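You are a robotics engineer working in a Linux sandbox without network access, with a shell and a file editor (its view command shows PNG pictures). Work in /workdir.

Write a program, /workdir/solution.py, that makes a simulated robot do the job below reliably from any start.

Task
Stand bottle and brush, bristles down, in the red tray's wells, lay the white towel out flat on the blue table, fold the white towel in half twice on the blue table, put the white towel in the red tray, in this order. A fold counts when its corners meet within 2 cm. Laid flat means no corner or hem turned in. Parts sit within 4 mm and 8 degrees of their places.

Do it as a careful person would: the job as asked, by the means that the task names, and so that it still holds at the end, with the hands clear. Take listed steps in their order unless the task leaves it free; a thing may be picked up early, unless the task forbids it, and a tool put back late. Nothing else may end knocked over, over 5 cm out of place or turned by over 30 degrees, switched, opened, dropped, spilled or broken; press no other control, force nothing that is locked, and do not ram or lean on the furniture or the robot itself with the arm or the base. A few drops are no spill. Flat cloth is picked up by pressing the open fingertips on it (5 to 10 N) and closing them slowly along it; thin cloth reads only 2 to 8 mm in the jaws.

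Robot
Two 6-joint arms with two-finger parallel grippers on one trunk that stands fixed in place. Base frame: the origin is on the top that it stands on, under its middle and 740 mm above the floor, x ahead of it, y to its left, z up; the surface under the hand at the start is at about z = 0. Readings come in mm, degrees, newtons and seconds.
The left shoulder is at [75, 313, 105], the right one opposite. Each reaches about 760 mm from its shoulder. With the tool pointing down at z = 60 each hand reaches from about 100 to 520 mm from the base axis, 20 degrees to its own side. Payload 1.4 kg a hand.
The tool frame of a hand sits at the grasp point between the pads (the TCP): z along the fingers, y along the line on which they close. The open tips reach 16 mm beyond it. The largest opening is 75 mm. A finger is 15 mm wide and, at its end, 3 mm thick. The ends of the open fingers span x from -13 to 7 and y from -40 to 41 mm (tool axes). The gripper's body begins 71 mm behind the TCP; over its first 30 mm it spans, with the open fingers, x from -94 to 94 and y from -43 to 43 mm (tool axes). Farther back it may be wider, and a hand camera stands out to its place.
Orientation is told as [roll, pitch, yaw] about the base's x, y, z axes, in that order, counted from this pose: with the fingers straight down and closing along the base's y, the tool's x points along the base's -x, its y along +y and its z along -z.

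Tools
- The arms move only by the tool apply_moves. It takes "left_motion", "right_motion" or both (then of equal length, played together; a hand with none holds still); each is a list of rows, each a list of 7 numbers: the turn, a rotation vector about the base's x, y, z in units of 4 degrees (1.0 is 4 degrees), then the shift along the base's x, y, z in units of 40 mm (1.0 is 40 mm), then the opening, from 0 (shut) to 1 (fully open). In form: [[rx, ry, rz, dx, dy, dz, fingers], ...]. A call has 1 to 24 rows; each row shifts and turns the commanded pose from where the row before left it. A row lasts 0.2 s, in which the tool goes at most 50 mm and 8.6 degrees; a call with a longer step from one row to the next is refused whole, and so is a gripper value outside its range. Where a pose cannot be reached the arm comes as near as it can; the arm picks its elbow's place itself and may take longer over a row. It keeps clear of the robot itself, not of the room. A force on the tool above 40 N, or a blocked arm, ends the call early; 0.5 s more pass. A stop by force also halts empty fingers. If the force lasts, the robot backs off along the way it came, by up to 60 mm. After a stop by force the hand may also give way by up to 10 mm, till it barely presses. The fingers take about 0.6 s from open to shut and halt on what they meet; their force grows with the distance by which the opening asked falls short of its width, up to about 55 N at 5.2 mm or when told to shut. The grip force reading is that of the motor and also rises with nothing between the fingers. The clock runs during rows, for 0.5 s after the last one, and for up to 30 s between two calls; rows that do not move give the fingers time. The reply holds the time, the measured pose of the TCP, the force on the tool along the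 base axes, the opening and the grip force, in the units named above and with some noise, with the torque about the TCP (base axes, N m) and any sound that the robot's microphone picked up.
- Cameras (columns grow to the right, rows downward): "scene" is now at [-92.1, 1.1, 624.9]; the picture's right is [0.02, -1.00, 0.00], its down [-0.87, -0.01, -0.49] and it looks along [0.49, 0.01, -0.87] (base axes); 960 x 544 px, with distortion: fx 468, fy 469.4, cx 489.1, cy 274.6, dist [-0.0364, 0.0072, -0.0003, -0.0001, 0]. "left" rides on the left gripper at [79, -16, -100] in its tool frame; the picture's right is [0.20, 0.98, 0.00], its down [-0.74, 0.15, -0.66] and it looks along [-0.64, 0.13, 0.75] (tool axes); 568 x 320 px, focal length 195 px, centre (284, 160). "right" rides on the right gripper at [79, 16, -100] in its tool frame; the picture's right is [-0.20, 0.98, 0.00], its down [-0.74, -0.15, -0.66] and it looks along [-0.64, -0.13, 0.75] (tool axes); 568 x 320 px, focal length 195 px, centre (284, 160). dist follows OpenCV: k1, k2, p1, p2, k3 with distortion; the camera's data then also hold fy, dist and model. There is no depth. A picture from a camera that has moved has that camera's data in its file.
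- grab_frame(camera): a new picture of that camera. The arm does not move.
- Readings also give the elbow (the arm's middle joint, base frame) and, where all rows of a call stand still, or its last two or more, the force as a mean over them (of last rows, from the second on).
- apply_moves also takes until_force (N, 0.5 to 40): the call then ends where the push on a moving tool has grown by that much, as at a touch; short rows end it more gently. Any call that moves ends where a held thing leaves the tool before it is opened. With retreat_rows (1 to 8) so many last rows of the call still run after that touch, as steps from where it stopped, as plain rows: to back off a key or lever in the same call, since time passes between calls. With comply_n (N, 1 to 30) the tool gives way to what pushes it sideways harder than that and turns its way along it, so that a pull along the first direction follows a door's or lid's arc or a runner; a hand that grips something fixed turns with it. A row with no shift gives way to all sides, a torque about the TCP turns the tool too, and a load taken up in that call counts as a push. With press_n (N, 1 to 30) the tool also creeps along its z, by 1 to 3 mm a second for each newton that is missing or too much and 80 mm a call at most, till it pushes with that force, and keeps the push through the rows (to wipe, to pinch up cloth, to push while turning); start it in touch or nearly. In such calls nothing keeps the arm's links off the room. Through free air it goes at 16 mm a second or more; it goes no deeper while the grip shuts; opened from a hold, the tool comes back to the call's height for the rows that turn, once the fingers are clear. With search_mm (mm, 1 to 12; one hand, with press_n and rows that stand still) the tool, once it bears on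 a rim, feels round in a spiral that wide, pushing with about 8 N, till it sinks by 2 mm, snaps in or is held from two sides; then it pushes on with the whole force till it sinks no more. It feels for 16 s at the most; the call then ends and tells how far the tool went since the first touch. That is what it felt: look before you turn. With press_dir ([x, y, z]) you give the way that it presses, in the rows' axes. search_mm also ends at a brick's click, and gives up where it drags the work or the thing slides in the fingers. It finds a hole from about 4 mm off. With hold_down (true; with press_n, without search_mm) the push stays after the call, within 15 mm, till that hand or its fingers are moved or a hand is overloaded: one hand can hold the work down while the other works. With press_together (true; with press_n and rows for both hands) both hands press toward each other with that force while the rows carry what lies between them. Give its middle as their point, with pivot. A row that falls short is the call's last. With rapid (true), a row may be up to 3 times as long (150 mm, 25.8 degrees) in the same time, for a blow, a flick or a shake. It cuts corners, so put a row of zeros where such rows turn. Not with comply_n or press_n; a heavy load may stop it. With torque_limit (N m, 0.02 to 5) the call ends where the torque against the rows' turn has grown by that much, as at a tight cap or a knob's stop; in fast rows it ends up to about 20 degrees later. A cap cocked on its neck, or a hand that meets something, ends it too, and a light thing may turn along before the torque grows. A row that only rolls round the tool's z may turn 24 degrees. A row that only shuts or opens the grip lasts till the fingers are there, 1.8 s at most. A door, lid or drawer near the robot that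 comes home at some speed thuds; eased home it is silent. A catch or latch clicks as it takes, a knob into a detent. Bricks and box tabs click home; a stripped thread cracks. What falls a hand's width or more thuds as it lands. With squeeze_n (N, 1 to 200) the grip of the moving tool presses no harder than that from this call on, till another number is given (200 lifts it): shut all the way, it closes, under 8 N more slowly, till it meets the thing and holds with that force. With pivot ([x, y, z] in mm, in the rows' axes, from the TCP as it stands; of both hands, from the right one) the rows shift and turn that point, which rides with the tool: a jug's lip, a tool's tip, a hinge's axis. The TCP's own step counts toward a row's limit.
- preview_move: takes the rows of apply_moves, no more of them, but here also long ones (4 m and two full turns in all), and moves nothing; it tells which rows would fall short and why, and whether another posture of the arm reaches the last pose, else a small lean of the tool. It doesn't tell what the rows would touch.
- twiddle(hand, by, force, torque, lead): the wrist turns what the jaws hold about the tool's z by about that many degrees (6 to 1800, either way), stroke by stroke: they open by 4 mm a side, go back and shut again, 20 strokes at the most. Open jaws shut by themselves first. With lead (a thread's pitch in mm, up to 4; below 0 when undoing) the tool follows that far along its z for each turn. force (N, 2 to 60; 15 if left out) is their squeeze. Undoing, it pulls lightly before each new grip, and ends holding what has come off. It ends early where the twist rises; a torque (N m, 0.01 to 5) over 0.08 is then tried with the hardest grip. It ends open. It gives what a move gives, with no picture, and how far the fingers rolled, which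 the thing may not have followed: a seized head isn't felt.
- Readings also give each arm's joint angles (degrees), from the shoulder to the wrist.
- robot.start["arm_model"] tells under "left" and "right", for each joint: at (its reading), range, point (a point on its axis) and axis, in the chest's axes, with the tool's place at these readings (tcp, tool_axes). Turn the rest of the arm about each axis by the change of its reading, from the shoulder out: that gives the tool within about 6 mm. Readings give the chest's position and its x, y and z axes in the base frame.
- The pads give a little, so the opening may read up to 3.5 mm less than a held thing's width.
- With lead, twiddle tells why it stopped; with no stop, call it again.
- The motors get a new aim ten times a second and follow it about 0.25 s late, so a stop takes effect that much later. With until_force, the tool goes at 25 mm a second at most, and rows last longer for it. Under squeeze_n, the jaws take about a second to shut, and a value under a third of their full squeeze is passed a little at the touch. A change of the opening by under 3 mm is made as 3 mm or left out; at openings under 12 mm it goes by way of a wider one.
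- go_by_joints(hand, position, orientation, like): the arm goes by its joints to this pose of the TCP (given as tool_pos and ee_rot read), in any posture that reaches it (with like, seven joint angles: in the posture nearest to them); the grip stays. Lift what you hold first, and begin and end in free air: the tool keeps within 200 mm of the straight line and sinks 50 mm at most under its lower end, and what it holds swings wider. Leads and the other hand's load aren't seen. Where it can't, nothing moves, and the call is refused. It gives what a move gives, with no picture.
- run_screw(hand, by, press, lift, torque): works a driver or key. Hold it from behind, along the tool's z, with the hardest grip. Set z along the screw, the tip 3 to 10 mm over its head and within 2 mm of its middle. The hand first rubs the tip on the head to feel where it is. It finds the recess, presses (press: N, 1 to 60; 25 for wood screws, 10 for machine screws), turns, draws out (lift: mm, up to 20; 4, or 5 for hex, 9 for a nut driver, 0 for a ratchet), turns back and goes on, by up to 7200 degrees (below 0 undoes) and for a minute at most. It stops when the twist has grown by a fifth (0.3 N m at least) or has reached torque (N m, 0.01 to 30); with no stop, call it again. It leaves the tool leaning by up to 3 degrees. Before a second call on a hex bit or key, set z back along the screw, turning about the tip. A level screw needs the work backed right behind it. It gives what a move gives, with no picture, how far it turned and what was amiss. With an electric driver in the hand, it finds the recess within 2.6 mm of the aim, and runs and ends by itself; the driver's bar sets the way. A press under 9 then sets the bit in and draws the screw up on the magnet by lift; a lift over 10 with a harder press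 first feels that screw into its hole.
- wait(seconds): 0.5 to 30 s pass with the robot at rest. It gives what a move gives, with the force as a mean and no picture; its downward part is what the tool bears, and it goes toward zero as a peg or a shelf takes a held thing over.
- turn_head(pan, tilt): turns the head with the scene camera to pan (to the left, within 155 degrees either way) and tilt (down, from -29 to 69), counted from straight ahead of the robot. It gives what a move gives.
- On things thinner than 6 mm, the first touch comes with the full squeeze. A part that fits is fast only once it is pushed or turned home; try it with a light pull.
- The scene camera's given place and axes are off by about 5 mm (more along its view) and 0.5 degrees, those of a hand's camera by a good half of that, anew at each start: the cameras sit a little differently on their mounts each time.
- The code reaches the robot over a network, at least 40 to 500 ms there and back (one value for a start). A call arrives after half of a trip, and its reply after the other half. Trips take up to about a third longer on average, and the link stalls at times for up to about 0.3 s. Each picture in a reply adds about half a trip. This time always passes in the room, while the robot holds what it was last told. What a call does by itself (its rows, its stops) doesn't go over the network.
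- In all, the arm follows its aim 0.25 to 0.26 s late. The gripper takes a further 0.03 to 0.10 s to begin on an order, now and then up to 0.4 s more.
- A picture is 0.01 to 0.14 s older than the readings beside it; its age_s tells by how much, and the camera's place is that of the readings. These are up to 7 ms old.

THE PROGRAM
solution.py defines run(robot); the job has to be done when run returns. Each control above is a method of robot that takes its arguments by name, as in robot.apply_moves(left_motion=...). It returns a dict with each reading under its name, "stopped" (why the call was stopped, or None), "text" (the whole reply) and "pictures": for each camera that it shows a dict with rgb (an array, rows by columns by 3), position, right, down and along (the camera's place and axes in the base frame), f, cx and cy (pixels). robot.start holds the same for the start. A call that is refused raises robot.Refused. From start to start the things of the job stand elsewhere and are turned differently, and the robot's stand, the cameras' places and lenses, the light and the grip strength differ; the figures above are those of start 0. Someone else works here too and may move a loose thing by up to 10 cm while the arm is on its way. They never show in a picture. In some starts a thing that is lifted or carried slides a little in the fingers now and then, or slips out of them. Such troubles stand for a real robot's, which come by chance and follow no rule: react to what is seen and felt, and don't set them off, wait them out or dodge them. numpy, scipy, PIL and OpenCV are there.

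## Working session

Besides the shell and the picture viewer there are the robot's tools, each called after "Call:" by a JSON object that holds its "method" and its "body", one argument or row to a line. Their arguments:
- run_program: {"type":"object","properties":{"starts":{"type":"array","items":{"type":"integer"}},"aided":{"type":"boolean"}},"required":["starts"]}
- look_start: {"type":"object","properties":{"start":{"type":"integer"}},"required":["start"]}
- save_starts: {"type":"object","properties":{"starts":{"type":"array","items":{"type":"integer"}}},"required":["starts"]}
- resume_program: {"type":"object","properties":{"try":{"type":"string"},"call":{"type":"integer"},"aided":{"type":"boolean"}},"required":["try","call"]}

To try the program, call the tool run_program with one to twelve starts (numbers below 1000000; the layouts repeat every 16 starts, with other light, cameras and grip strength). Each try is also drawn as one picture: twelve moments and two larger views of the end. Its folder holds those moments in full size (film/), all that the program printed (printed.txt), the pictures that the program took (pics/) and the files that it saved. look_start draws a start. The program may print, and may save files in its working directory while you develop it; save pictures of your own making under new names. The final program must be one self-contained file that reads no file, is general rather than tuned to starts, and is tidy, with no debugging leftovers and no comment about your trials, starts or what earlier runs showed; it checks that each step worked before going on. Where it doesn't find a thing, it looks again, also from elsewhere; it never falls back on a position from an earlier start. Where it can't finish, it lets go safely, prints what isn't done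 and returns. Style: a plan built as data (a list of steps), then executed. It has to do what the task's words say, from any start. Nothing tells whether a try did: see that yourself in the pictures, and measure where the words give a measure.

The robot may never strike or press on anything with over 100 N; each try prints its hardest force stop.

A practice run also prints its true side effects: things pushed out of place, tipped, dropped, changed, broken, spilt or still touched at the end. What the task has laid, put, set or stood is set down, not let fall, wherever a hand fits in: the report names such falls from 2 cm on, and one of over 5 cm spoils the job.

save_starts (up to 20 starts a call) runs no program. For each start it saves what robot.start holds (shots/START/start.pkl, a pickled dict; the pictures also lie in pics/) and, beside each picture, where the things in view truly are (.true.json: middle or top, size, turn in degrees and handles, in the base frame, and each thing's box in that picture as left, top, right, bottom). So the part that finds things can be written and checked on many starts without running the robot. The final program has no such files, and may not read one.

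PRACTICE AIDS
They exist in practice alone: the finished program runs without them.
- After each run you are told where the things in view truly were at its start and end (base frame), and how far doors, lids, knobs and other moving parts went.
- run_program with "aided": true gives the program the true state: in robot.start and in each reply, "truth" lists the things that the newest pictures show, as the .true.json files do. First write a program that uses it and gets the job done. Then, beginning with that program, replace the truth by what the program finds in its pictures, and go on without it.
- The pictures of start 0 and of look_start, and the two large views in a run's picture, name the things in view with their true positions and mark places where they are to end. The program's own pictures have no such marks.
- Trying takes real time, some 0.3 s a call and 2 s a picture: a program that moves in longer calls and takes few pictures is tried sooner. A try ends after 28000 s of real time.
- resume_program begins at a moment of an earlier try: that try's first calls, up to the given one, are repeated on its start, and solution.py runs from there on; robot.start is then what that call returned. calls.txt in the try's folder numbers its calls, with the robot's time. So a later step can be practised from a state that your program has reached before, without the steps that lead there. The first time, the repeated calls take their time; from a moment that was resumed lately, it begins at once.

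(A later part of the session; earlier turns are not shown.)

```bash
cd /workdir; wc -l src/*.py; cat src/g_parts.py
```

```text
  134 src/a_geom.py
  153 src/b_rig.py
   68 src/c_view.py
  119 src/d_shapes.py
  108 src/e_find.py
   50 src/f_cell.py
  330 src/g_parts.py
  149 src/h_towel.py
  494 src/i_cloth.py
   72 src/z_plan.py
 1677 total
# ---------------------------------------------------------------- bottle and brush

# Balls (x, y, z, radius) that cover the left hand with its camera, in the tool's axes.
HAND_BALLS = np.array([[x, side * y, z, radius] for side in (1, -1) for x, y, z, radius in (
    (-3, 40, 6, 11), (-8, 44, -18, 15), (-32, 44, -24, 14), (-10, 50, -52, 19), (-45, 50, -52, 19),
    (-78, 50, -58, 17), (-20, 22, -94, 24), (-70, 22, -94, 24))] + [[90, -16, -110, 26], [45, -8, -128, 22]])
SHOULDER_BALLS = np.array([[60, 300, 60, 45], [70, 300, 115, 55]])


def part_balls(part, foot):
    sizes = (18, 23), (45, 21), (70, 20), (part.height - 12, 13)
    return np.array([[*(foot + UP * z), radius] for z, radius in sizes])


def clearance(poses, obstacles, held=None):
    """The least gap between the left hand (and a part that it holds upright) and the obstacles along a path."""
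    least = 100.0
    for (start, rotation), (end, last_rotation) in zip(poses, poses[1:]):
        for share in np.linspace(0, 1, 12):
            position = start + share * (end - start)
            turned = turn(share * turn_between(rotation, last_rotation)) @ rotation
            if not reaches("left", position, pointing(turned, position - ARM_FOOT["left"], 8)) \
                    and not reaches("left", position, turned):
                return -100.0
            balls = np.c_[HAND_BALLS[:, :3] @ turned.T + position, HAND_BALLS[:, 3]]
            if held:
                balls = np.vstack([balls, part_balls(held, position - UP * held.grip_height)])
            gaps = np.linalg.norm(balls[:, None, :3] - obstacles[:, :3], axis=2) - balls[:, 3:] - obstacles[:, 3]
            least = min(least, gaps.min(initial=least))
    return least


def carrying_path(cell, part, start, rotation, part_yaw, obstacles):
    """The clearest way from a grip to just over the part's well, and its clearance.

    It runs high enough for a part that slides down in the fingers to pass over the tray's wall.
    """
    goal = cell.in_tray(part.well) + UP * (part.grip_height + 38)
    yaw = yaw_of(rotation)
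    if len(part.yaws) > 1:
        fitting = wrapped(bearing(cell.tray[1][:, 0]) - part_yaw, 180)
        spins = [fitting, fitting - 180 * np.sign(fitting)]
    else:
        spins = [bearing(goal - ARM_FOOT["left"]) + side - yaw for side in (0, 35, -35, 55, -55)]
    best = -np.inf, None, None
    for spin in spins:
        end = turn(UP * spin) @ rotation
        for rise, back, aside in ((85, 0, 0), (85, 80, 0), (85, 80, 70), (85, 80, -70), (145, 80, 0)):
            lifted = start + UP * rise
            via = lifted - back * heading(yaw) + aside * heading(yaw + 90)
            over = at_height(goal, lifted[2])
            path = [(start, rotation), (start + UP * 85, rotation), (via, rotation),
                    ((via + over) / 2, turn(UP * spin / 2) @ rotation), (over, end), (goal, end)]
            gap = clearance(path + [(goal - UP * 38, end)], obstacles, part)
            merit = min(gap, 18) - (rise + back + abs(aside)) / 60 - abs(spin) / 90
            if merit > best[0]:
                best = merit, path[1:], gap
    return best[1:]


def choose_grip(cell, part, foot, part_yaw, obstacles):
    """A hand rotation that reaches the part and its well and keeps clear of the other part."""
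    point = foot + UP * part.grip_height
    radial = bearing(point - ARM_FOOT["left"])
    best = -np.inf, None
    for aside in (0, 25, -25, 50, -50):
        upright = facing(radial + aside)
        least = next((lean for lean in range(10, 60, 3)
                      if reaches("left", point + UP * 25, pointing(upright, heading(radial + aside), lean))), None)
        for lean in (max(least, 20), least) if least else ():
            rotation = pointing(upright, heading(radial + aside), lean)
            gap = min(clearance([(point - 85 * rotation[:, 2], rotation), (point, rotation)], obstacles),
                      carrying_path(cell, part, point, rotation, part_yaw, obstacles)[1])
            if min(gap, 15) > best[0]:
                best = min(gap, 15), rotation
            if gap >= 15:
                return rotation
    if best[0] < 0:
        raise Trouble(f"no hand fits to the {part.name}")
    return best[1]


def grip_from_above(point, axis):
    """A hand rotation that closes across a fallen part at a point, the fingers pointing to its foot if they can."""
    for yaw, lean, most in ((bearing(axis), 0, 25), (bearing(-axis), 28, 50), (bearing(axis), 0, 50)):
        rotation = leaned("left", point + 50 * UP, pointing(facing(yaw), heading(yaw), lean))
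        if rotation is not None and -rotation[2, 2] > np.cos(np.radians(most)):
            return rotation
    raise Trouble("it lies out of reach")


def find_part(cell, view, part, tilt_slack, down=False):
    """Foot and rotation of a part, whether it stands or has fallen; down tells that it was last seen fallen."""
    standing = find_standing(view, part, cell.table, tilt_slack)
    to_beat = standing[2] + (-0.25 if down else 0.06) if standing else 0.0
    fallen = find_fallen(view, part, cell.table, tilt_slack, cell.tray) if to_beat < 0.71 else None
    best = fallen if fallen and fallen[2] > to_beat else standing
    NOTE('find', part.name, standing and round(standing[2], 2), fallen and (round(fallen[2], 2), fallen[0], fallen[1][:, 2] * 100))  #D
    return best and best[:2]


def has_fallen(foot, rotation):
    return rotation[2, 2] < 0.97 or foot[2] > 20


def refit_part(view, part, foot, rotation, swings=()):
    """The part near where it was thought to be; it may have slid a little, or swung by one of these turns."""
    pivot = foot + rotation[:, 2] * part.grip_height
    across = view.axes[0]
    starts = [(0 * UP, -slide * rotation[:, 2]) for slide in (0, 9, 22, 35, 48)]
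    starts += [(swing, 0 * UP) for swing in (9 * across, -9 * across, *swings)]
    fits = [fit_shape(view, part.shape, pivot + shift + turn(spin) @ (foot - pivot), turn(spin) @ rotation,
                      pivot + shift, [3, 3, 5, 3, 3, 3], (6, 4, 3, 2, 1.5, 1.5)) for spin, shift in starts]
    best = max(fits, key=lambda fit: fit[2])
    best = fits[0] if fits[0][2] > best[2] - 0.06 else best
    if best[2] < 0.35:
        raise Trouble(f"the {part.name} is not where it should be")
    return best[:2]


def refit_tray(cell, view, last):
    """The tray as the left hand's camera sees it, sought from where it last saw it and round its known place."""
    shifts = np.vstack([ring(12, 0, count=5), ring(25, 0, count=8)])
    guesses = [last] + [(cell.tray[0] + shift, cell.tray[1]) for shift in shifts]
    fits = [fit_shape(view, TRAY, *guess, cell.rig.position("left"), [4, 4, 4, 8, 8, 5],
                      (14, 10, 8, 6, 4, 3, 2, 1.5, 1.5)) for guess in guesses]
    wells = (ROUND_WELL + SQUARE_WELL) / 2
    strays = [span(fit[0] + fit[1] @ wells - cell.in_tray(wells)) for fit in fits]
    (position, rotation, confirmed), stray = max(zip(fits, strays), key=lambda pair: pair[0][2] - pair[1] / 200)
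    NOTE('tray fit', round(confirmed, 2), round(stray, 1))  #D
    if confirmed < 0.16 or stray > 40:
        raise Trouble("the tray is not where it was")
    return position, rotation


def settle_quarter_turn(part, sightings):
    """The last sighting's rotation, or that turned by a quarter where all the pictures together fit it better."""
    options = [turn(UP * yaw) for yaw in ((0, 90) if len(part.yaws) > 1 else (0,))]
    scores = [sum(fit_shape(view, part.shape, foot, rotation @ option, foot + rotation[:, 2] * part.grip_height,
                            [2, 2, 8, 3, 3, 3], (4, 3, 2, 1.5, 1.5))[2] for view, foot, rotation in sightings)
              for option in options]
    NOTE('quarter', np.round(scores, 2).tolist())  #D
    return sightings[-1][2] @ options[int(np.argmax(scores))]


def approach_part(cell, part, foot, rotation, obstacles):
    """Hover before the part until the hand's camera finds it where it was expected; gives that sighting."""
    for _ in range(4):
        if has_fallen(foot, rotation):
            aim, back, gap = foot + rotation[:, 2] * part.height / 2, 145, 46
            grip = grip_from_above(foot + rotation[:, 2] * part.top_height, rotation[:, 2])
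            grip = within_reach("left", aim - back * grip[:, 2], grip)
        else:
            aim, back, gap = foot + rotation[:, 2] * part.grip_height, 85, FULL_OPENING
            grip = choose_grip(cell, part, foot, bearing(rotation[:, 0]), obstacles)
        cell.rig.travel({"left": (aim - back * grip[:, 2], grip)}, gap=gap)
        view = cell.look("left")
        seen = find_part(cell, view, part, 3.0, has_fallen(foot, rotation))
        if seen is None:
            break
        if span(seen[0] - foot) < 30 and seen[1][:, 2] @ rotation[:, 2] > 0.9 \
                and has_fallen(*seen) == has_fallen(foot, rotation):
            return view, *seen
        foot, rotation = seen
    raise Trouble(f"the {part.name} is no longer there")


def straddle_part(cell, part, sighting, short=0.0, within=(3.5, 1.5, 4)):
    """Bring the open fingers squarely to both sides of the part, short of its axis; gives the last sighting."""
    rig, sightings = cell.rig, [sighting]
    for _ in range(5):
        _, foot, rotation = sightings[-1]
        axis, (_, closing, fingers) = rotation[:, 2], rig.rotation("left").T
        point = foot + axis * part.grip_height - short * fingers
        miss = rig.rotation("left").T @ (point - rig.position("left"))
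        NOTE('straddle', miss, round(closing @ axis, 2))  #D
        if np.all(abs(miss) < within) and abs(closing @ axis) < 0.05:
            break
        square = np.cross(np.cross(axis, closing), axis)
        rig.go("left", point, aligning(closing, square / np.linalg.norm(square)) @ rig.rotation("left"), pace=20)
        rig.settle({"left": point}, 1.0)
        view = cell.look("left")
        sightings.append((view, *refit_part(view, part, foot, rotation)))
    return *sightings[-1][:2], settle_quarter_turn(part, sightings)


def turn_upright(cell, part, rotation):
    """Stand a part held across its top in the tray, and bring the hand over it while the grip is slack.

    The place and the way that the hand leans are those in which the arm can lean far. Gives foot and rotation.
    """
    rig, held = cell.rig, cell.rig.rotation("left").T @ rotation
    if held[0, 2] < 0:
        foot, away, yaw, most = cell.in_tray([-70, -125, 4]), heading(0), 0, 70
    else:
        foot, away, yaw, most = cell.in_tray([60, -125, 4]), heading(-118), 62, 48
    slanted = pointing(facing(yaw), away, min(np.degrees(np.arccos(-held[2, 2])), most))
    top = foot + slanted @ held[:, 2] * part.grip_height
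    rig.travel({"left": (top + 20 * away + 55 * UP, slanted)}, height=175 + 75 * rotation[2, 2])
    rig.go("left", top + 14 * UP, pace=10, until_force=12)
    rig.bear_down("left", 2, rows=4)
    SHOW('stood', ['left'])  #D
    rig.fingers(["left"], 0, rows=2, squeeze_n=4)
    rig.go("left", foot + UP * part.grip_height, pointing(facing(yaw), heading(yaw), 10), pace=6)
    SHOW('swung', ['left'])  #D
    rig.fingers(["left"], 0, rows=4, squeeze_n=200)
    rig.shift(["left"], 40 * UP, pace=15)
    still_holding(rig, ["left"], part.name)
    rotation = rig.rotation("left") @ held
    return refit_part(cell.look("left"), part, rig.position("left") - UP * part.grip_height,
                      aligning(rotation[:, 2], UP) @ rotation, [angle * left_of(away) for angle in (-20, 20, 35)])


def grasp_part(cell, part, sighting):
    """Take the part, upright; gives it with the grip that holds it, and its foot and rotation in the tool's axes."""
    rig = cell.rig
    if has_fallen(*sighting[1:]):
        part = part._replace(grip_height=part.top_height, grip_width=part.top_width)
        sighting = straddle_part(cell, part, straddle_part(cell, part, sighting, 55, (12, 12, 12)), 24, (2.5, 2.5, 3))
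        rig.nudge({"left": 17 * rig.rotation("left")[:, 2]}, pace=6)
        rig.fingers(["left"], part.grip_width + 12)
        rig.fingers(["left"], 0, rows=4, squeeze_n=200)
        SHOW('taken', ['left'])  #D
        still_holding(rig, ["left"], part.name)
        part = part._replace(grip_height=part.top_height + 7)
        foot, rotation = turn_upright(cell, part, sighting[2])
        NOTE('hangs', foot, rotation[:, 2] * 100)  #D
    else:
        _, foot, rotation = straddle_part(cell, part, sighting)
        rig.fingers(["left"], part.grip_width + 12)
        rig.fingers(["left"], 0, rows=4, squeeze_n=200)
        rig.fingers(["left"], 0, rows=3)
        if abs(rig.opening("left") - part.grip_width) > 3:
            raise Trouble(f"the {part.name} does not sit straight in the fingers")
        foot, rotation = refit_part(cell.look("left"), part, foot, rotation)
    return part, (rig.rotation("left").T @ (foot - rig.position("left")), rig.rotation("left").T @ rotation)


def carry_part(rig, part, path):
    """Follow a path; a part that has slid in the fingers and was caught again is carried on."""
    for pose in path:
        arrived = rig.go("left", *pose, pace=30)
        still_holding(rig, ["left"], part.name)
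        if not arrived and not ("left the tool" in str(rig.now["stopped"]) and rig.go("left", *pose, pace=30)):
            raise Trouble(f"the {part.name} was stopped on its way")


def seat_part(cell, part, held):
    """Lower the held part into its well, guided by the hand's camera."""
    rig, (origin, tray), on_rim, presses = cell.rig, cell.tray, False, 0
    for _ in range(12):
        still_holding(rig, ["left"], part.name)
        view, hand, tool = cell.look("left"), rig.position("left"), rig.rotation("left")
        origin, tray = refit_tray(cell, view, (origin, tray))
        foot, rotation = refit_part(view, part, hand + tool @ held[0], tool @ held[1])
        height = (foot - origin) @ tray[:, 2]
        if on_rim and abs(height - part.rim) < 6:
            ray = foot - view.origin
            foot = foot + ray * (part.rim - height) / (ray @ tray[:, 2])
        held = tool.T @ (foot - hand), tool.T @ rotation

        to_base = cell.tray[1] @ tray.T
        tilt = turn_between(np.eye(3), aligning(to_base @ rotation[:, 2], UP))
        twist = -wrapped(bearing(tray.T @ rotation[:, 0]), 180) if len(part.yaws) > 1 else 0.0
        spin = tilt * (np.linalg.norm(tilt) > 6) + UP * twist * (abs(twist) > 3)
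        miss = to_base @ (origin + tray @ at_height(part.well, part.rim + 4) - foot)
        NOTE('seat', part.name, presses, on_rim, round(height, 1), miss, tilt, round(twist, 1))  #D
        if on_rim:
            rig.lift_off(["left"], 4)
        lever = to_base @ (hand - foot)
        goal = hand + miss + turn(spin) @ lever - lever
        if spin.any():
            rig.go("left", goal, turn(spin) @ tool, pace=15)
        rig.settle({"left": goal}, 0.8)
        on_rim = not spin.any() and span(miss) < (8 if on_rim else 3.5)
        if on_rim:
            height, presses = rig.position("left")[2], presses + 1
            if presses > 2:
                rig.press(["left"], 5, rows=8, search_mm=5)
                NOTE('search', rig.now['text'][:400])  #D
            rig.bear_down("left", 5)
            NOTE('sunk', height - rig.position("left")[2])  #D
            if height - rig.position("left")[2] > part.rim - 9:
                return
    raise Trouble(f"the {part.name} does not go into its well")


def standing_in_well(cell, view, part):
    foot = cell.in_tray(part.well)
    seen, rotation, confirmed = fit_shape(view, part.shape, foot, cell.tray[1], foot,
                                          [2, 2, 2, 3, 3, 2], (3, 2, 1.5, 1.5))
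    NOTE('in well', part.name, seen - foot, round(confirmed, 2))  #D
    return confirmed > 0.4 and np.linalg.norm(seen - foot) < 8 and rotation[2, 2] > 0.99


def stand_part(cell, name):
    rig, part = cell.rig, PARTS[name]
    other, = (other for other in PARTS.values() if other is not part)

    def locate(view):
        found = find_part(cell, view, part, 0.3)
        return found and (found, find_standing(view, other, cell.table, 0.3))

    try:
        found, standing = cell.survey(locate, name)
    except Trouble:
        rig.travel({"left": (ARM_FOOT["left"] + 380 * heading(-45) + 220 * UP, facing(-45))}, height=220)
        found, standing = cell.survey(locate, name, park=False)
    obstacles = np.vstack([SHOULDER_BALLS, part_balls(other, standing[0] if standing else cell.in_tray(other.well))])
    part, held = grasp_part(cell, part, approach_part(cell, part, *found, obstacles))
    path, _ = carrying_path(cell, part, at_height(rig.position("left"), part.grip_height), rig.rotation("left"),
                            bearing(rig.rotation("left") @ held[1][:, 0]), obstacles)
    carry_part(rig, part, path[:-1])
    if rig.opening("left") > part.grip_width - 4:
        carry_part(rig, part, path[-1:])
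    try:
        seat_part(cell, part, held)
    except Trouble:
        carry_part(rig, part, path[-2::-1])
        raise
    cell.tray_shift = at_height(rig.position("left") - cell.in_tray(part.well), 0)
    NOTE('tray shift', cell.tray_shift)  #D
    rig.fingers(["left"], part.grip_width + 22, rows=2, squeeze_n=200)
    rig.go("left", rig.position("left") - 85 * rig.rotation("left")[:, 2], pace=20)


def part_stands(cell, name):
    return cell.survey(lambda view: standing_in_well(cell, view, PARTS[name]), "tray")
```

```bash
cd /workdir; cat src/e_find.py src/d_shapes.py
```

```text
# ---------------------------------------------------------------- finding things

# A standing part is taken at its grip, a fallen one at its top.
Part = namedtuple("Part", "name shape height yaws colour colour_heights grip_height grip_width "
                          "top_colour top_height top_width well rim")
PARTS = {"bottle": Part("bottle", BOTTLE, 124, (0,), "green", (12, 35, 55, 75), 66, 37,
                        "white", 102, 21, ROUND_WELL, 29.6),
         "brush": Part("brush", BRUSH, 106, (0, 45, 90, 135), "wood", (26, 42, 58), 90, 19.6,
                       "wood", 95, 20, SQUARE_WELL, 23.8)}


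def blobs(mask, smallest):
    """The connected patches of a mask, the largest first."""
    _, labels, stats, _ = cv2.connectedComponentsWithStats(mask.astype(np.uint8))
    return [labels == i + 1 for i in np.argsort(-stats[1:, 4]) if stats[i + 1, 4] >= smallest]


def despeckled(mask, size):
    return cv2.morphologyEx(mask.astype(np.uint8), cv2.MORPH_OPEN, np.ones((size, size)))


def best_fit(fits, least=0.45):
    """The fit that its picture confirms best, or None where none is good enough."""
    return max((fit for fit in fits if fit[2] > least), key=lambda fit: fit[2], default=None)


def camera_offset(view, position, rotation, opening):
    """How far a hand's camera is from its given place (tool axes), judged by where it sees the fingers."""
    fingers = Solid(*([(FINGER + [0, opening / 2, 0]) * [1, side, 1]] for side in (1, -1)))
    seen, _, confirmed = fit_shape(view, fingers, position, rotation, position, [0.01] * 3 + [3] * 3)
    return rotation.T @ (position - seen) if confirmed > 0.2 else np.zeros(3)


def find_table(view):
    """The blue table's corners with the least and with the greatest x and y."""
    points = grid((0, -900), (900, 900), 2.0, 0)
    patches = blobs(cv2.medianBlur(sample(view.mask("table"), view.project(points)), 5) > 0.5, 20000)
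    if not patches:
        return None
    top = patches[0]
    far = np.percentile([points[0, row, 0].max() for row in top if row.any()], 60)
    sides = np.percentile([points[column, 0, 1][[0, -1]] for column in top.T if column.any()], [15, 85], axis=0)
    return np.array([[0.0, sides[0, 0]], [far, sides[1, 1]]])


def table_area(view, table, margin):
    """The part of a picture that has the blue table behind it, by its colour or by its known place."""
    pixels = grid((0, 0), view.red.shape[::-1], 1, 0)[..., :2]
    area = over_table(view.on_plane(pixels, 0), table, margin).astype(np.uint8)
    patches = blobs(cv2.medianBlur(view.mask("table") * (view.red < view.blue + 0.12), 5), 2500)
    if patches:
        cv2.fillConvexPoly(area, cv2.convexHull(np.argwhere(np.any(patches, 0))[:, ::-1].astype(np.int32)), 1)
    return cv2.erode(area, np.ones((3, 3)))


def over_table(points, table, margin):
    return np.all((points[..., :2] > table[0] + margin) & (points[..., :2] < table[1] - margin), -1)


def find_tray(view):
    """The tray's place and its turn about the upright, from the scene camera."""
    fits = []
    for patch in blobs(view.mask("red"), 1500)[:1]:
        outline = view.on_plane(np.argwhere(patch)[::3, ::-1], 22)[:, :2]
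        middle, sides, angle = cv2.minAreaRect(outline.astype(np.float32))
        middle = at_height(middle, 0)
        for yaw in angle + 90 * (sides[0] > sides[1]) + np.array([0, 180]):
            fits.append(fit_shape(view, TRAY, middle, turn(UP * yaw), middle, [0.3, 0.3, 3, 12, 12, 1],
                                  (10, 8, 6, 4, 3, 2, 1.5, 1.5)))
    best = best_fit(fits, 0.38)
    return best and (at_height(best[0], 0), turn(UP * bearing(best[1][:, 0])))


def find_standing(view, part, table, tilt_slack):
    """Foot and rotation of the bottle or the brush where it stands on the table, and how well they fit."""
    mask = view.mask(part.colour) * table_area(view, table, 5 + 15 * tilt_slack)
    fits = []
    for patch in blobs(despeckled(mask, 4), 16)[:3]:
        for z in part.colour_heights:
            spot = view.on_plane(np.argwhere(patch).mean(0)[::-1], z)
            for yaw in part.yaws:
                fits.append(fit_shape(view, part.shape, at_height(spot, 0), turn(UP * yaw), at_height(spot, 90),
                                      [tilt_slack, tilt_slack, 25, 15, 15, 2]))
    return best_fit(fit for fit in fits if over_table(fit[0], table, 0))


def find_fallen(view, part, table, tilt_slack, tray):
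    """The same for a part that lies flat, even on the next table, or leans on the tray."""
    mask = view.mask(part.colour) * table_area(view, table + [[0, 0], [0, 350]], 5 + 15 * tilt_slack)
    patches = blobs(despeckled(mask, 4), 30)
    if not patches:
        return None
    pixels = np.argwhere(np.any([patch for patch in patches if patch.sum() > 0.2 * patches[0].sum()], 0))[:, ::-1]
    spot = view.on_plane(np.argwhere(patches[0]).mean(0)[::-1], 30)
    pixels = pixels[np.linalg.norm(view.on_plane(pixels, 30) - spot, axis=1) < 100]
    middle, fits = np.array(cv2.minAreaRect(pixels.astype(np.float32))[0]), []
    top_colour = cv2.dilate(view.mask(part.top_colour), np.ones((3, 3)))
    postures = [(90, 0, tilt_slack + 0.5)]
    if np.all(abs((spot - tray[0]) @ tray[1]) < [165, 230, 100]):
        postures += [(85, 22, 6), (68, 5, 8), (45, 10, 10), (22, 15, 10)]
    for (tilt, floor, slack), angle, yaw, height in product(postures, range(0, 360, 20), part.yaws[::2], (44, 58)):
        rotation = turn(left_of(heading(angle)) * tilt) @ turn(UP * (angle + yaw))
        centre = view.on_plane(middle, floor + height * rotation[2, 2] + 16 * np.sin(np.radians(tilt)))
        foot, rotation, confirmed = fit_shape(view, part.shape, centre - height * rotation[:, 2], rotation, centre,
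                                              [slack, slack, 10, 10, 10, 2 + slack / 2])
        top = sample(top_colour, view.project(foot + part.top_height * rotation[None, None, :, 2])).item()
        fits.append((foot, rotation, confirmed - 0.06 * bool(floor) - 0.25 * (1 - top)))
    return best_fit(fits)
# ---------------------------------------------------------------- shapes of the hard things

def ring(radius, z, centre=(0, 0), count=24):
    return np.array([radius * heading(angle) + at_height(centre, z) for angle in np.arange(count) * 360 / count])


def rectangle(half_x, half_y, z, centre=(0, 0)):
    return np.array([[1, 1, 0], [-1, 1, 0], [-1, -1, 0], [1, -1, 0]]) * [half_x, half_y, 0] + at_height(centre, z)


def along_loop(points, pixels, spacing):
    """Evenly spaced points on a closed line, and the line's normals in the picture."""
    sides = np.roll(pixels, -1, 0) - pixels
    lengths = np.clip(np.linalg.norm(sides, axis=1), 1e-6, 1000)
    ends = np.cumsum(lengths)
    marks = np.arange(spacing / 2, ends[-1], spacing)
    side = np.searchsorted(ends, marks)
    rest = ((ends[side] - marks) / lengths[side])[:, None]
    return (points[side] * rest + np.roll(points, -1, 0)[side] * (1 - rest),
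            sides[side][:, ::-1] * [1, -1] / lengths[side, None])


class Solid:
    """A thing made of convex pieces, known by its outline."""

    def __init__(self, *pieces):
        self.pieces = [np.vstack(piece) for piece in pieces]

    def edges(self, view, position, rotation):
        hulls = []
        for piece in self.pieces:
            points = piece @ rotation.T + position
            pixels = view.project(points).astype(np.float32)
            order = cv2.convexHull(pixels, returnPoints=False)[:, 0]
            hulls.append((points[order], pixels[order]))
        hulls.sort(key=lambda hull: np.linalg.norm(hull[0].mean(0) - view.origin))
        edges = []
        for rank, hull in enumerate(hulls):
            points, normals = along_loop(*hull, 2.0)
            free = [all(cv2.pointPolygonTest(nearer, tuple(pixel), False) < 0 for _, nearer in hulls[:rank])
                    for pixel in view.project(points) + 0.7 * normals]
            edges.append((points[free], normals[free]))
        return tuple(map(np.vstack, zip(*edges)))

    @staticmethod
    def contrast(view, strips):
        colour = sample(view.colour, strips)
        step = np.roll(colour, 2, 1) + np.roll(colour, 3, 1) - np.roll(colour, -2, 1) - np.roll(colour, -3, 1)
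        return np.linalg.norm(step, axis=2) / 2 * (np.roll(colour[..., 0], 3, 1) < 0.85)


class Ridges:
    """A red thing known by the bright tops of its walls."""

    def __init__(self, *loops):
        self.loops = loops

    def edges(self, view, position, rotation):
        loops = [loop @ rotation.T + position for loop in self.loops]
        loops = [along_loop(loop, loop[:, :2], 3.0) for loop in loops]
        points, across = map(np.vstack, zip(*loops))
        lengthwise = view.project(points + np.c_[-across[:, 1], across[:, 0], 0 * across[:, 0]]) - view.project(points)
        return points, lengthwise[:, ::-1] * [1, -1] / np.maximum(np.linalg.norm(lengthwise, axis=1), 1e-6)[:, None]

    @staticmethod
    def contrast(view, strips):
        red = sample(view.rgb @ np.float32([0.7, 0.3, 0]), strips)
        sides = np.maximum(np.roll(red, 5, 1), np.roll(red, -5, 1)) + (np.roll(red, 5, 1) + np.roll(red, -5, 1)) / 2
        return 2 * np.maximum(red - sides / 2, 0) / (red + 10) * (sample(view.red, strips) > 0.4)


BOTTLE = Solid([ring(19, 0), ring(19, 74), ring(8.5, 93)], [ring(10.5, 94), ring(10.5, 108)],
               [ring(3.5, 108), ring(1.8, 124)])
BRUSH = Solid([rectangle(15, 11, 0), rectangle(15, 11, 20)], [rectangle(17, 13, 20), rectangle(17, 13, 32)],
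              [ring(7.5, 32), ring(7.5, 62)], [ring(7.5, 62), ring(10.7, 96), ring(7.8, 106)])
FINGER = np.array([[7.7, 0, 10.4], [7.7, 2, 10.4], [-7.3, 0, 10.4],
                   [4.7, 0, -45.6], [4.7, 17, -45.6], [-54.3, 0, -45.6]])
ROUND_WELL, SQUARE_WELL = np.array([-44.8, 131.0, 4.0]), np.array([44.9, 131.0, 4.0])
TRAY = Ridges(np.vstack([ring(11.6, 35, corner)[np.arange(6 * i, 6 * i + 7) % 24]
                         for i, corner in enumerate(rectangle(86.6, 151.6, 0))]),
              np.array([[-95, 98.6, 32.6], [95, 98.6, 32.6]]),
              ring(21.9, 29.6, ROUND_WELL), rectangle(19.1, 15.1, 23.8, SQUARE_WELL))


def fit_shape(view, shape, position, rotation, pivot, slack, widths=(8, 6, 4, 3, 2, 1.5, 1.5)):
    """Move a shape onto its edges in a picture.

    slack is how far it is expected to be turned about the pivot (degrees) and shifted (mm), per base axis.
    Returns its position, its rotation and the share of its edges that the picture confirms.
    """
    offsets = np.arange(-2 * widths[0] - 3, 2 * widths[0] + 3.1, 0.5)
    change, confirmed = np.zeros(6), 0.0
    for width in widths:
        spin = turn(change[:3])
        points, normals = shape.edges(view, spin @ (position - pivot) + pivot + change[3:], spin @ rotation)
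        seen = view.shows(view.project(points), 6)
        points, normals = points[seen], normals[seen]
        if len(points) < 12:
            return position, rotation, 0.0
        pixels = view.project(points)
        contrast = shape.contrast(view, pixels[:, None] + offsets[:, None] * normals[:, None])
        belief = (np.minimum(contrast, 0.3 + 0.3 * contrast) ** 3 * np.exp(-0.5 * (offsets / width) ** 2)
                  * (abs(offsets) < 2 * widths[0]))
        belief *= abs(offsets - offsets[belief.argmax(1), None]) < 1.6
        found = belief @ offsets / (belief.sum(1) + 1e-12)
        weight = np.clip(contrast[np.arange(len(points)), belief.argmax(1)] / 0.25, 0, 1) ** 2
        moves = [np.cross(np.radians(axis), points - pivot - change[3:]) for axis in np.eye(3)] + list(np.eye(3))
        effect = np.array([np.sum((view.project(points + move) - pixels) * normals, 1) for move in moves]).T
        step = np.zeros(6)
        for _ in range(6):
            trust = weight / (1 + ((found - effect @ step) / (0.3 * width)) ** 2) / (1 + 0.25 * width ** 2)
            step = np.linalg.solve(effect.T @ (effect * trust[:, None]) + np.diag(1 / np.square(slack)),
                                   effect.T @ (trust * found) - change / np.square(slack))
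        change += step
        confirmed = float(np.mean(weight * np.exp(-(found - effect @ step) ** 2)))
    spin = turn(change[:3])
    return spin @ (position - pivot) + pivot + change[3:], spin @ rotation, confirmed
```

```bash
cd /workdir; cat src/a_geom.py src/b_rig.py src/z_plan.py
```

```text
from collections import namedtuple
from contextlib import suppress
from itertools import product

import cv2
import numpy as np
from scipy.spatial.transform import Rotation

# All lengths are in mm and all angles in degrees, in the robot's base frame.

HANDS = ("left", "right")
UP = np.array([0.0, 0.0, 1.0])
FINGERS_DOWN = np.diag([-1.0, 1.0, -1.0])
FULL_OPENING, EMPTY = 75.0, 0.35
BETWEEN_TIPS = np.array([-3.0, 0.0, 16.0])
ARM_FOOT = {"left": np.array([60.0, 300.0, 0.0]), "right": np.array([60.0, -300.0, 0.0])}


class Trouble(Exception):
    """A step did not go as it should."""


class OutOfReach(Trouble):
    """A hand cannot get to a thing as it lies."""


# ---------------------------------------------------------------- geometry

def at_height(p, z):
    return np.array([p[0], p[1], z], float)


def span(v):
    """Level length of a vector."""
    return float(np.hypot(v[0], v[1]))


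def level(v):
    """Level unit vector along v."""
    return at_height(v, 0) / max(span(v), 1e-9)


def left_of(v):
    return np.array([-v[1], v[0], 0.0])


def bearing(v):
    return float(np.degrees(np.arctan2(v[1], v[0])))


def heading(angle):
    return np.array([np.cos(np.radians(angle)), np.sin(np.radians(angle)), 0.0])


def wrapped(angle, period=360.0):
    return (angle + period / 2) % period - period / 2


def turn(vector):
    return Rotation.from_rotvec(vector, degrees=True).as_matrix()


def turn_between(start, end):
    return Rotation.from_matrix(end @ start.T).as_rotvec(degrees=True)


def facing(yaw):
    """Fingers straight down, the hand's camera looking along the bearing yaw."""
    return turn(UP * yaw) @ FINGERS_DOWN


def yaw_of(rotation):
    return bearing(rotation[:, 1]) - 90


def pointing(rotation, direction, angle):
    """The same tool, leaned so that its fingers point toward a level direction."""
    return turn(-left_of(level(direction)) * angle) @ rotation


def aligning(start, end):
    """The smallest rotation that takes one unit vector to another."""
    axis = np.cross(start, end)
    return turn(axis / max(np.linalg.norm(axis), 1e-9) * np.degrees(np.arccos(np.clip(start @ end, -1, 1))))


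def joint_angles(hand, position, rotation):
    """The six joint angles for a tool pose, or None where the arm is too short."""
    upper, fore = 264.0, 252.3
    tool_x, tool_z = rotation[:, 0], rotation[:, 2]
    knuckle = position - 44.7 * tool_x - 166.0 * tool_z - ARM_FOOT[hand]
    out = level(knuckle)
    pitch = np.arctan2(tool_z @ out, tool_z[2]) % (2 * np.pi)
    wrist = span(knuckle) - 20.0 - 74.1 * np.sin(pitch), knuckle[2] - 105.0 - 74.1 * np.cos(pitch)
    stretch = np.hypot(*wrist)
    if not 60.0 < stretch < 498.0:
        return None
    shoulder = np.arctan2(*wrist) - np.arccos((stretch**2 + upper**2 - fore**2) / (2 * stretch * upper))
    elbow = np.arccos((stretch**2 - upper**2 - fore**2) / (2 * upper * fore)) + np.radians(13.77)
    hinge = np.sin(pitch) * UP - np.cos(pitch) * out
    roll = np.arctan2(np.cross(hinge, tool_x) @ tool_z, -hinge @ tool_x)
    swing = np.arccos(np.clip(-tool_z @ left_of(out), -1, 1))
    return np.degrees([-np.arctan2(out[1], out[0]), shoulder, elbow, pitch - shoulder - elbow, swing, roll])


def reaches(hand, position, rotation):
    angles = joint_angles(hand, position, rotation)
    return angles is not None and bool(np.all(angles > [-140, -80, 5, -82, 10, -114])
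                                       and np.all(angles < [165, 110, 168, 82, 170, 114]))


def leaned(hand, position, rotation, direction=None):
    """The rotation with the least lean (away from the arm's foot, unless told) that reaches, or None."""
    direction = position - ARM_FOOT[hand] if direction is None else direction
    options = (pointing(rotation, direction, angle) for angle in range(80))
    return next((option for option in options if reaches(hand, position, option)), None)


def sag(rotation):
    """How much lower than it reads a hand hangs that has to lean this far to reach out."""
    return 0.44 * np.degrees(np.arccos(np.clip(-rotation[2, 2], -1, 1)))


def within_reach(hand, position, rotation):
    """A rotation near the wanted one with which the hand gets to a position."""
    outward = position - ARM_FOOT[hand]
    easing = turn_between(rotation, pointing(facing(bearing(outward)), outward, 25))
    for share in np.linspace(0, 1, 11):
        found = leaned(hand, position, turn(share * easing) @ rotation)
        if found is not None:
            return found
    raise Trouble(f"the {hand} hand cannot reach {np.round(position)}")



# ---------------------------------------------------------------- the robot

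class Rig:
    """The robot, moved from where its readings say that it is."""

    def __init__(self, robot):
        self.robot = robot
        self.now = robot.start
        self.gap = {hand: self.opening(hand) if self.opening(hand) > 12 else 0.0 for hand in HANDS}

    def position(self, hand):
        return np.array(self.now[hand + "_tool_pos"], float)

    def rotation(self, hand):
        return Rotation.from_euler("xyz", self.now[hand + "_ee_rot"], degrees=True).as_matrix() @ FINGERS_DOWN

    def opening(self, hand):
        return float(self.now[hand + "_opening"])

    def cut_short(self):
        return bool(self.now["stopped"]) or any("out of reach" in key for key in self.now)

    def play(self, steps, **options):
        """Run rows given per hand as (turn, shift, opening); False if they ended early."""
        rows = {hand + "_motion": [[*map(float, np.r_[np.divide(spin, 4), np.divide(shift, 40)]),
                                    float(np.clip(gap / FULL_OPENING, 0, 1))] for spin, shift, gap in own]
                for hand, own in steps.items()}
        for hand, own in steps.items():
            self.gap[hand] = own[-1][2]
        for first in range(0, len(next(iter(rows.values()))), 24):
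            self.now = self.robot.apply_moves(**{key: own[first:first + 24] for key, own in rows.items()}, **options)
            if self.cut_short():
                return False
        return True

    def move(self, paths, pace=35.0, gap=None, **options):
        """Take one or both hands through lists of (position, rotation), leaning where the reach needs it."""
        last = {hand: (self.position(hand), self.rotation(hand)) for hand in paths}
        sent = dict(last)
        steps = {hand: [] for hand in paths}
        for goals in zip(*paths.values()):
            legs = {hand: (np.asarray(p, float) - last[hand][0], turn_between(last[hand][1], r))
                    for hand, (p, r) in zip(paths, goals)}
            count = max(int(np.ceil(max(np.linalg.norm(shift) / pace, np.linalg.norm(spin) / 7.0, 1e-6)))
                        for shift, spin in legs.values())
            for _ in range(count):
                rows = {}
                for hand, (shift, spin) in legs.items():
                    p, r = last[hand] = last[hand][0] + shift / count, turn(spin / count) @ last[hand][1]
                    r = within_reach(hand, p, r)
                    rows[hand] = turn_between(sent[hand][1], r), p - sent[hand][0]
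                    sent[hand] = p, r
                parts = max(int(np.linalg.norm(spin) / 8.2) + 1 for spin, _ in rows.values())
                for hand, (spin, shift) in rows.items():
                    steps[hand] += [(spin / parts, shift / parts, self.gap[hand] if gap is None else gap)] * parts
        return self.play(steps, **options)

    def go(self, hand, position, rotation=None, **options):
        return self.move({hand: [(position, self.rotation(hand) if rotation is None else rotation)]}, **options)

    def shift(self, hands, *steps, **options):
        """Take the hands through the same steps one after the other."""
        return self.move({hand: [(self.position(hand) + way, self.rotation(hand)) for way in np.cumsum(steps, 0)]
                          for hand in hands}, **options)

    def travel(self, goals, height=185.0, gap=None):
        """Rise, swing round the arms' feet clear of all that stands, and come down at (position, rotation)."""
        paths = {}
        for hand, (position, rotation) in goals.items():
            ends = [(self.position(hand), self.rotation(hand)), (np.asarray(position, float), rotation)]
            polar = np.array([[span(p - ARM_FOOT[hand]), bearing(p - ARM_FOOT[hand]),
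                               wrapped(yaw_of(r) - bearing(p - ARM_FOOT[hand])), max(p[2], height)] for p, r in ends])
            paths[hand] = [(at_height(ends[0][0], polar[0, 3]), ends[0][1])]
            for share in np.arange(1, 6) / 5:
                radius, angle, roll, z = polar[0] + share * (polar[1] - polar[0])
                tilt = sum(weight * turn_between(facing(yaw_of(r)), r) @ facing(yaw_of(r))
                           for weight, (_, r) in zip((1 - share, share), ends))
                point = ARM_FOOT[hand] + radius * heading(angle) + z * UP
                paths[hand].append((point, facing(angle + roll) @ turn(tilt)))
            paths[hand].append(ends[1])
        arrived = self.move(paths, pace=45, gap=gap)
        short = max(np.linalg.norm(goal[0] - self.position(hand)) for hand, goal in goals.items())
        if not arrived and (self.now["stopped"] or short > 25):
            raise Trouble("an arm was stopped on its way")

    def nudge(self, shifts, pace=20.0, **options):
        """Shift the hands' commands as they are, without turning the tools."""
        count = int(max(np.linalg.norm(shift) for shift in shifts.values()) / pace) + 1
        return self.play({hand: [(0 * UP, np.divide(shift, count), self.gap[hand])] * count
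                          for hand, shift in shifts.items()}, **options)

    def settle(self, goals, within=1.5):
        """Take up what the soft joints trail behind their goals."""
        for _ in range(4):
            misses = {hand: goal - self.position(hand) for hand, goal in goals.items()}
            misses = {hand: miss for hand, miss in misses.items() if np.linalg.norm(miss) > within}
            if not misses:
                break
            self.nudge(misses)

    def fingertips(self, hand):
        return self.position(hand) + self.rotation(hand) @ BETWEEN_TIPS

    def fingers(self, hands, gap, rows=1, **options):
        return self.play({hand: [(0 * UP, 0 * UP, self.gap[hand] + (gap - self.gap[hand]) * (row + 1) / rows)
                                 for row in range(rows)] for hand in hands}, **options)

    def tighten(self, hand):
        """Shut the fingers anew, for they may have halted on soft cloth before they grip it."""
        self.fingers([hand], 0, squeeze_n=25)
        self.fingers([hand], 0, squeeze_n=200)

    def press(self, hands, force, rows=7, **options):
        self.play({hand: [(0 * UP, 0 * UP, self.gap[hand])] * rows for hand in hands},
                  press_n=force, press_dir=[0, 0, -1], **options)

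    def bear_down(self, hand, force, floor=0.0, rows=8):
        """Press until the tool sinks no more, or has come down to a height."""
        for _ in range(8):
            height = self.position(hand)[2]
            self.press([hand], force, rows)
            if self.position(hand)[2] > height - 2 or self.position(hand)[2] < floor:
                break

    def lift_off(self, hands, rise=6.0):
        """Rise out of a press until the tools really move."""
        goals = {hand: self.position(hand)[2] + rise for hand in hands}
        for _ in range(6):
            low = {hand: UP * (goal - self.position(hand)[2] + 6) for hand, goal in goals.items()
                   if self.position(hand)[2] < goal - 1}
            if not low:
                break
            self.nudge(low)

    def withdraw(self, hands):
        """Open the fingers where they are and rise; an arm that is at a joint's end rises by its joints."""
        for hand in hands:
            if self.gap[hand] and self.position(hand)[2] > 170:
                continue
            self.fingers([hand], 50, rows=2, squeeze_n=200)
            goal = self.position(hand) + 70 * UP
            if not self.go(hand, goal, pace=20) and self.position(hand)[2] < goal[2] - 35:
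                rotation = within_reach(hand, goal + 50 * UP, facing(bearing(goal - ARM_FOOT[hand]))) @ FINGERS_DOWN
                with suppress(self.robot.Refused):
                    self.now = self.robot.go_by_joints(
                        hand=hand, position=(goal + 50 * UP).tolist(),
                        orientation=Rotation.from_matrix(rotation).as_euler("xyz", degrees=True).tolist())


def still_holding(rig, hands, thing="towel"):
    if any(rig.opening(hand) < EMPTY for hand in hands):
        raise Trouble(f"the {thing} is not in the fingers")


# ---------------------------------------------------------------- the plan

# A step that builds on the one before is tried again only while that one's result still holds.
Step = namedtuple("Step", "name act worked tries builds_on_last")
PLAN = [
    Step("stand the bottle in its well",
         lambda cell: stand_part(cell, "bottle"), lambda cell: part_stands(cell, "bottle"), 8, False),
    Step("stand the brush in its well",
         lambda cell: stand_part(cell, "brush"), lambda cell: part_stands(cell, "brush"), 8, False),
    Step("lay the towel out flat", flatten_towel, towel_lies_flat, 12, False),
    Step("fold the towel in half", fold_away, folded_once, 4, True),
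    Step("draw the folded towel in line with the tray", draw_strip, strip_in_line, 5, True),
    Step("fold the towel in half again", fold_across, folded_twice, 4, True),
    Step("put the towel in the tray", stow_towel, towel_in_tray, 3, False),
]


def let_go(cell):
    """Set down whatever the hands hold, and take them away."""
    rig = cell.rig
    for hand in HANDS:
        if rig.gap[hand] == 0:
            rig.fingers([hand], 0, rows=2)
            if rig.opening(hand) > 12:
                rig.bear_down(hand, 4, floor=45)
            elif rig.opening(hand) > EMPTY:
                x, y, _ = rig.position(hand)
                rig.go(hand, [min(x, cell.table[1, 0] - 60), y, 40], pace=10, until_force=12)
    rig.withdraw(HANDS)


def attempt(cell, step):
    try:
        NOTE('STEP', step.act.__name__); _WATCH[0] = step.name.split()[2] if 'stand' in step.name else 'towel'  #D
        step.act(cell)
    except (Trouble, cell.robot.Refused) as trouble:
        print(f"{step.name}: {trouble}")
        SHOW('trouble')  #D
        with suppress(Trouble, cell.robot.Refused):
            let_go(cell)


def holds(cell, step):
    try:
        return step.worked(cell)
    except (Trouble, cell.robot.Refused) as trouble:
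        print(f"{step.name}: {trouble}")
        return False


def can_begin(cell, index):
    return not PLAN[index].builds_on_last or holds(cell, PLAN[index - 1])


def run(robot):
    cell, index, tries_left = Cell(robot), 0, [step.tries for step in PLAN]
    while index < len(PLAN) and tries_left[index]:
        tries_left[index] -= 1
        attempt(cell, PLAN[index])
        NOTE('CHECK', PLAN[index].name)  #D
        if holds(cell, PLAN[index]):
            index += 1
        elif not can_begin(cell, index):
            if not can_begin(cell, index - 1):
                break
            index -= 1
    undone = [step for step in PLAN[:min(index, len(PARTS))] if not holds(cell, step)] + PLAN[index:]
    if undone:
        print("Not done:", "; ".join(step.name for step in undone))
    NOTE('STEP end'); cell.look('scene')  #D
```

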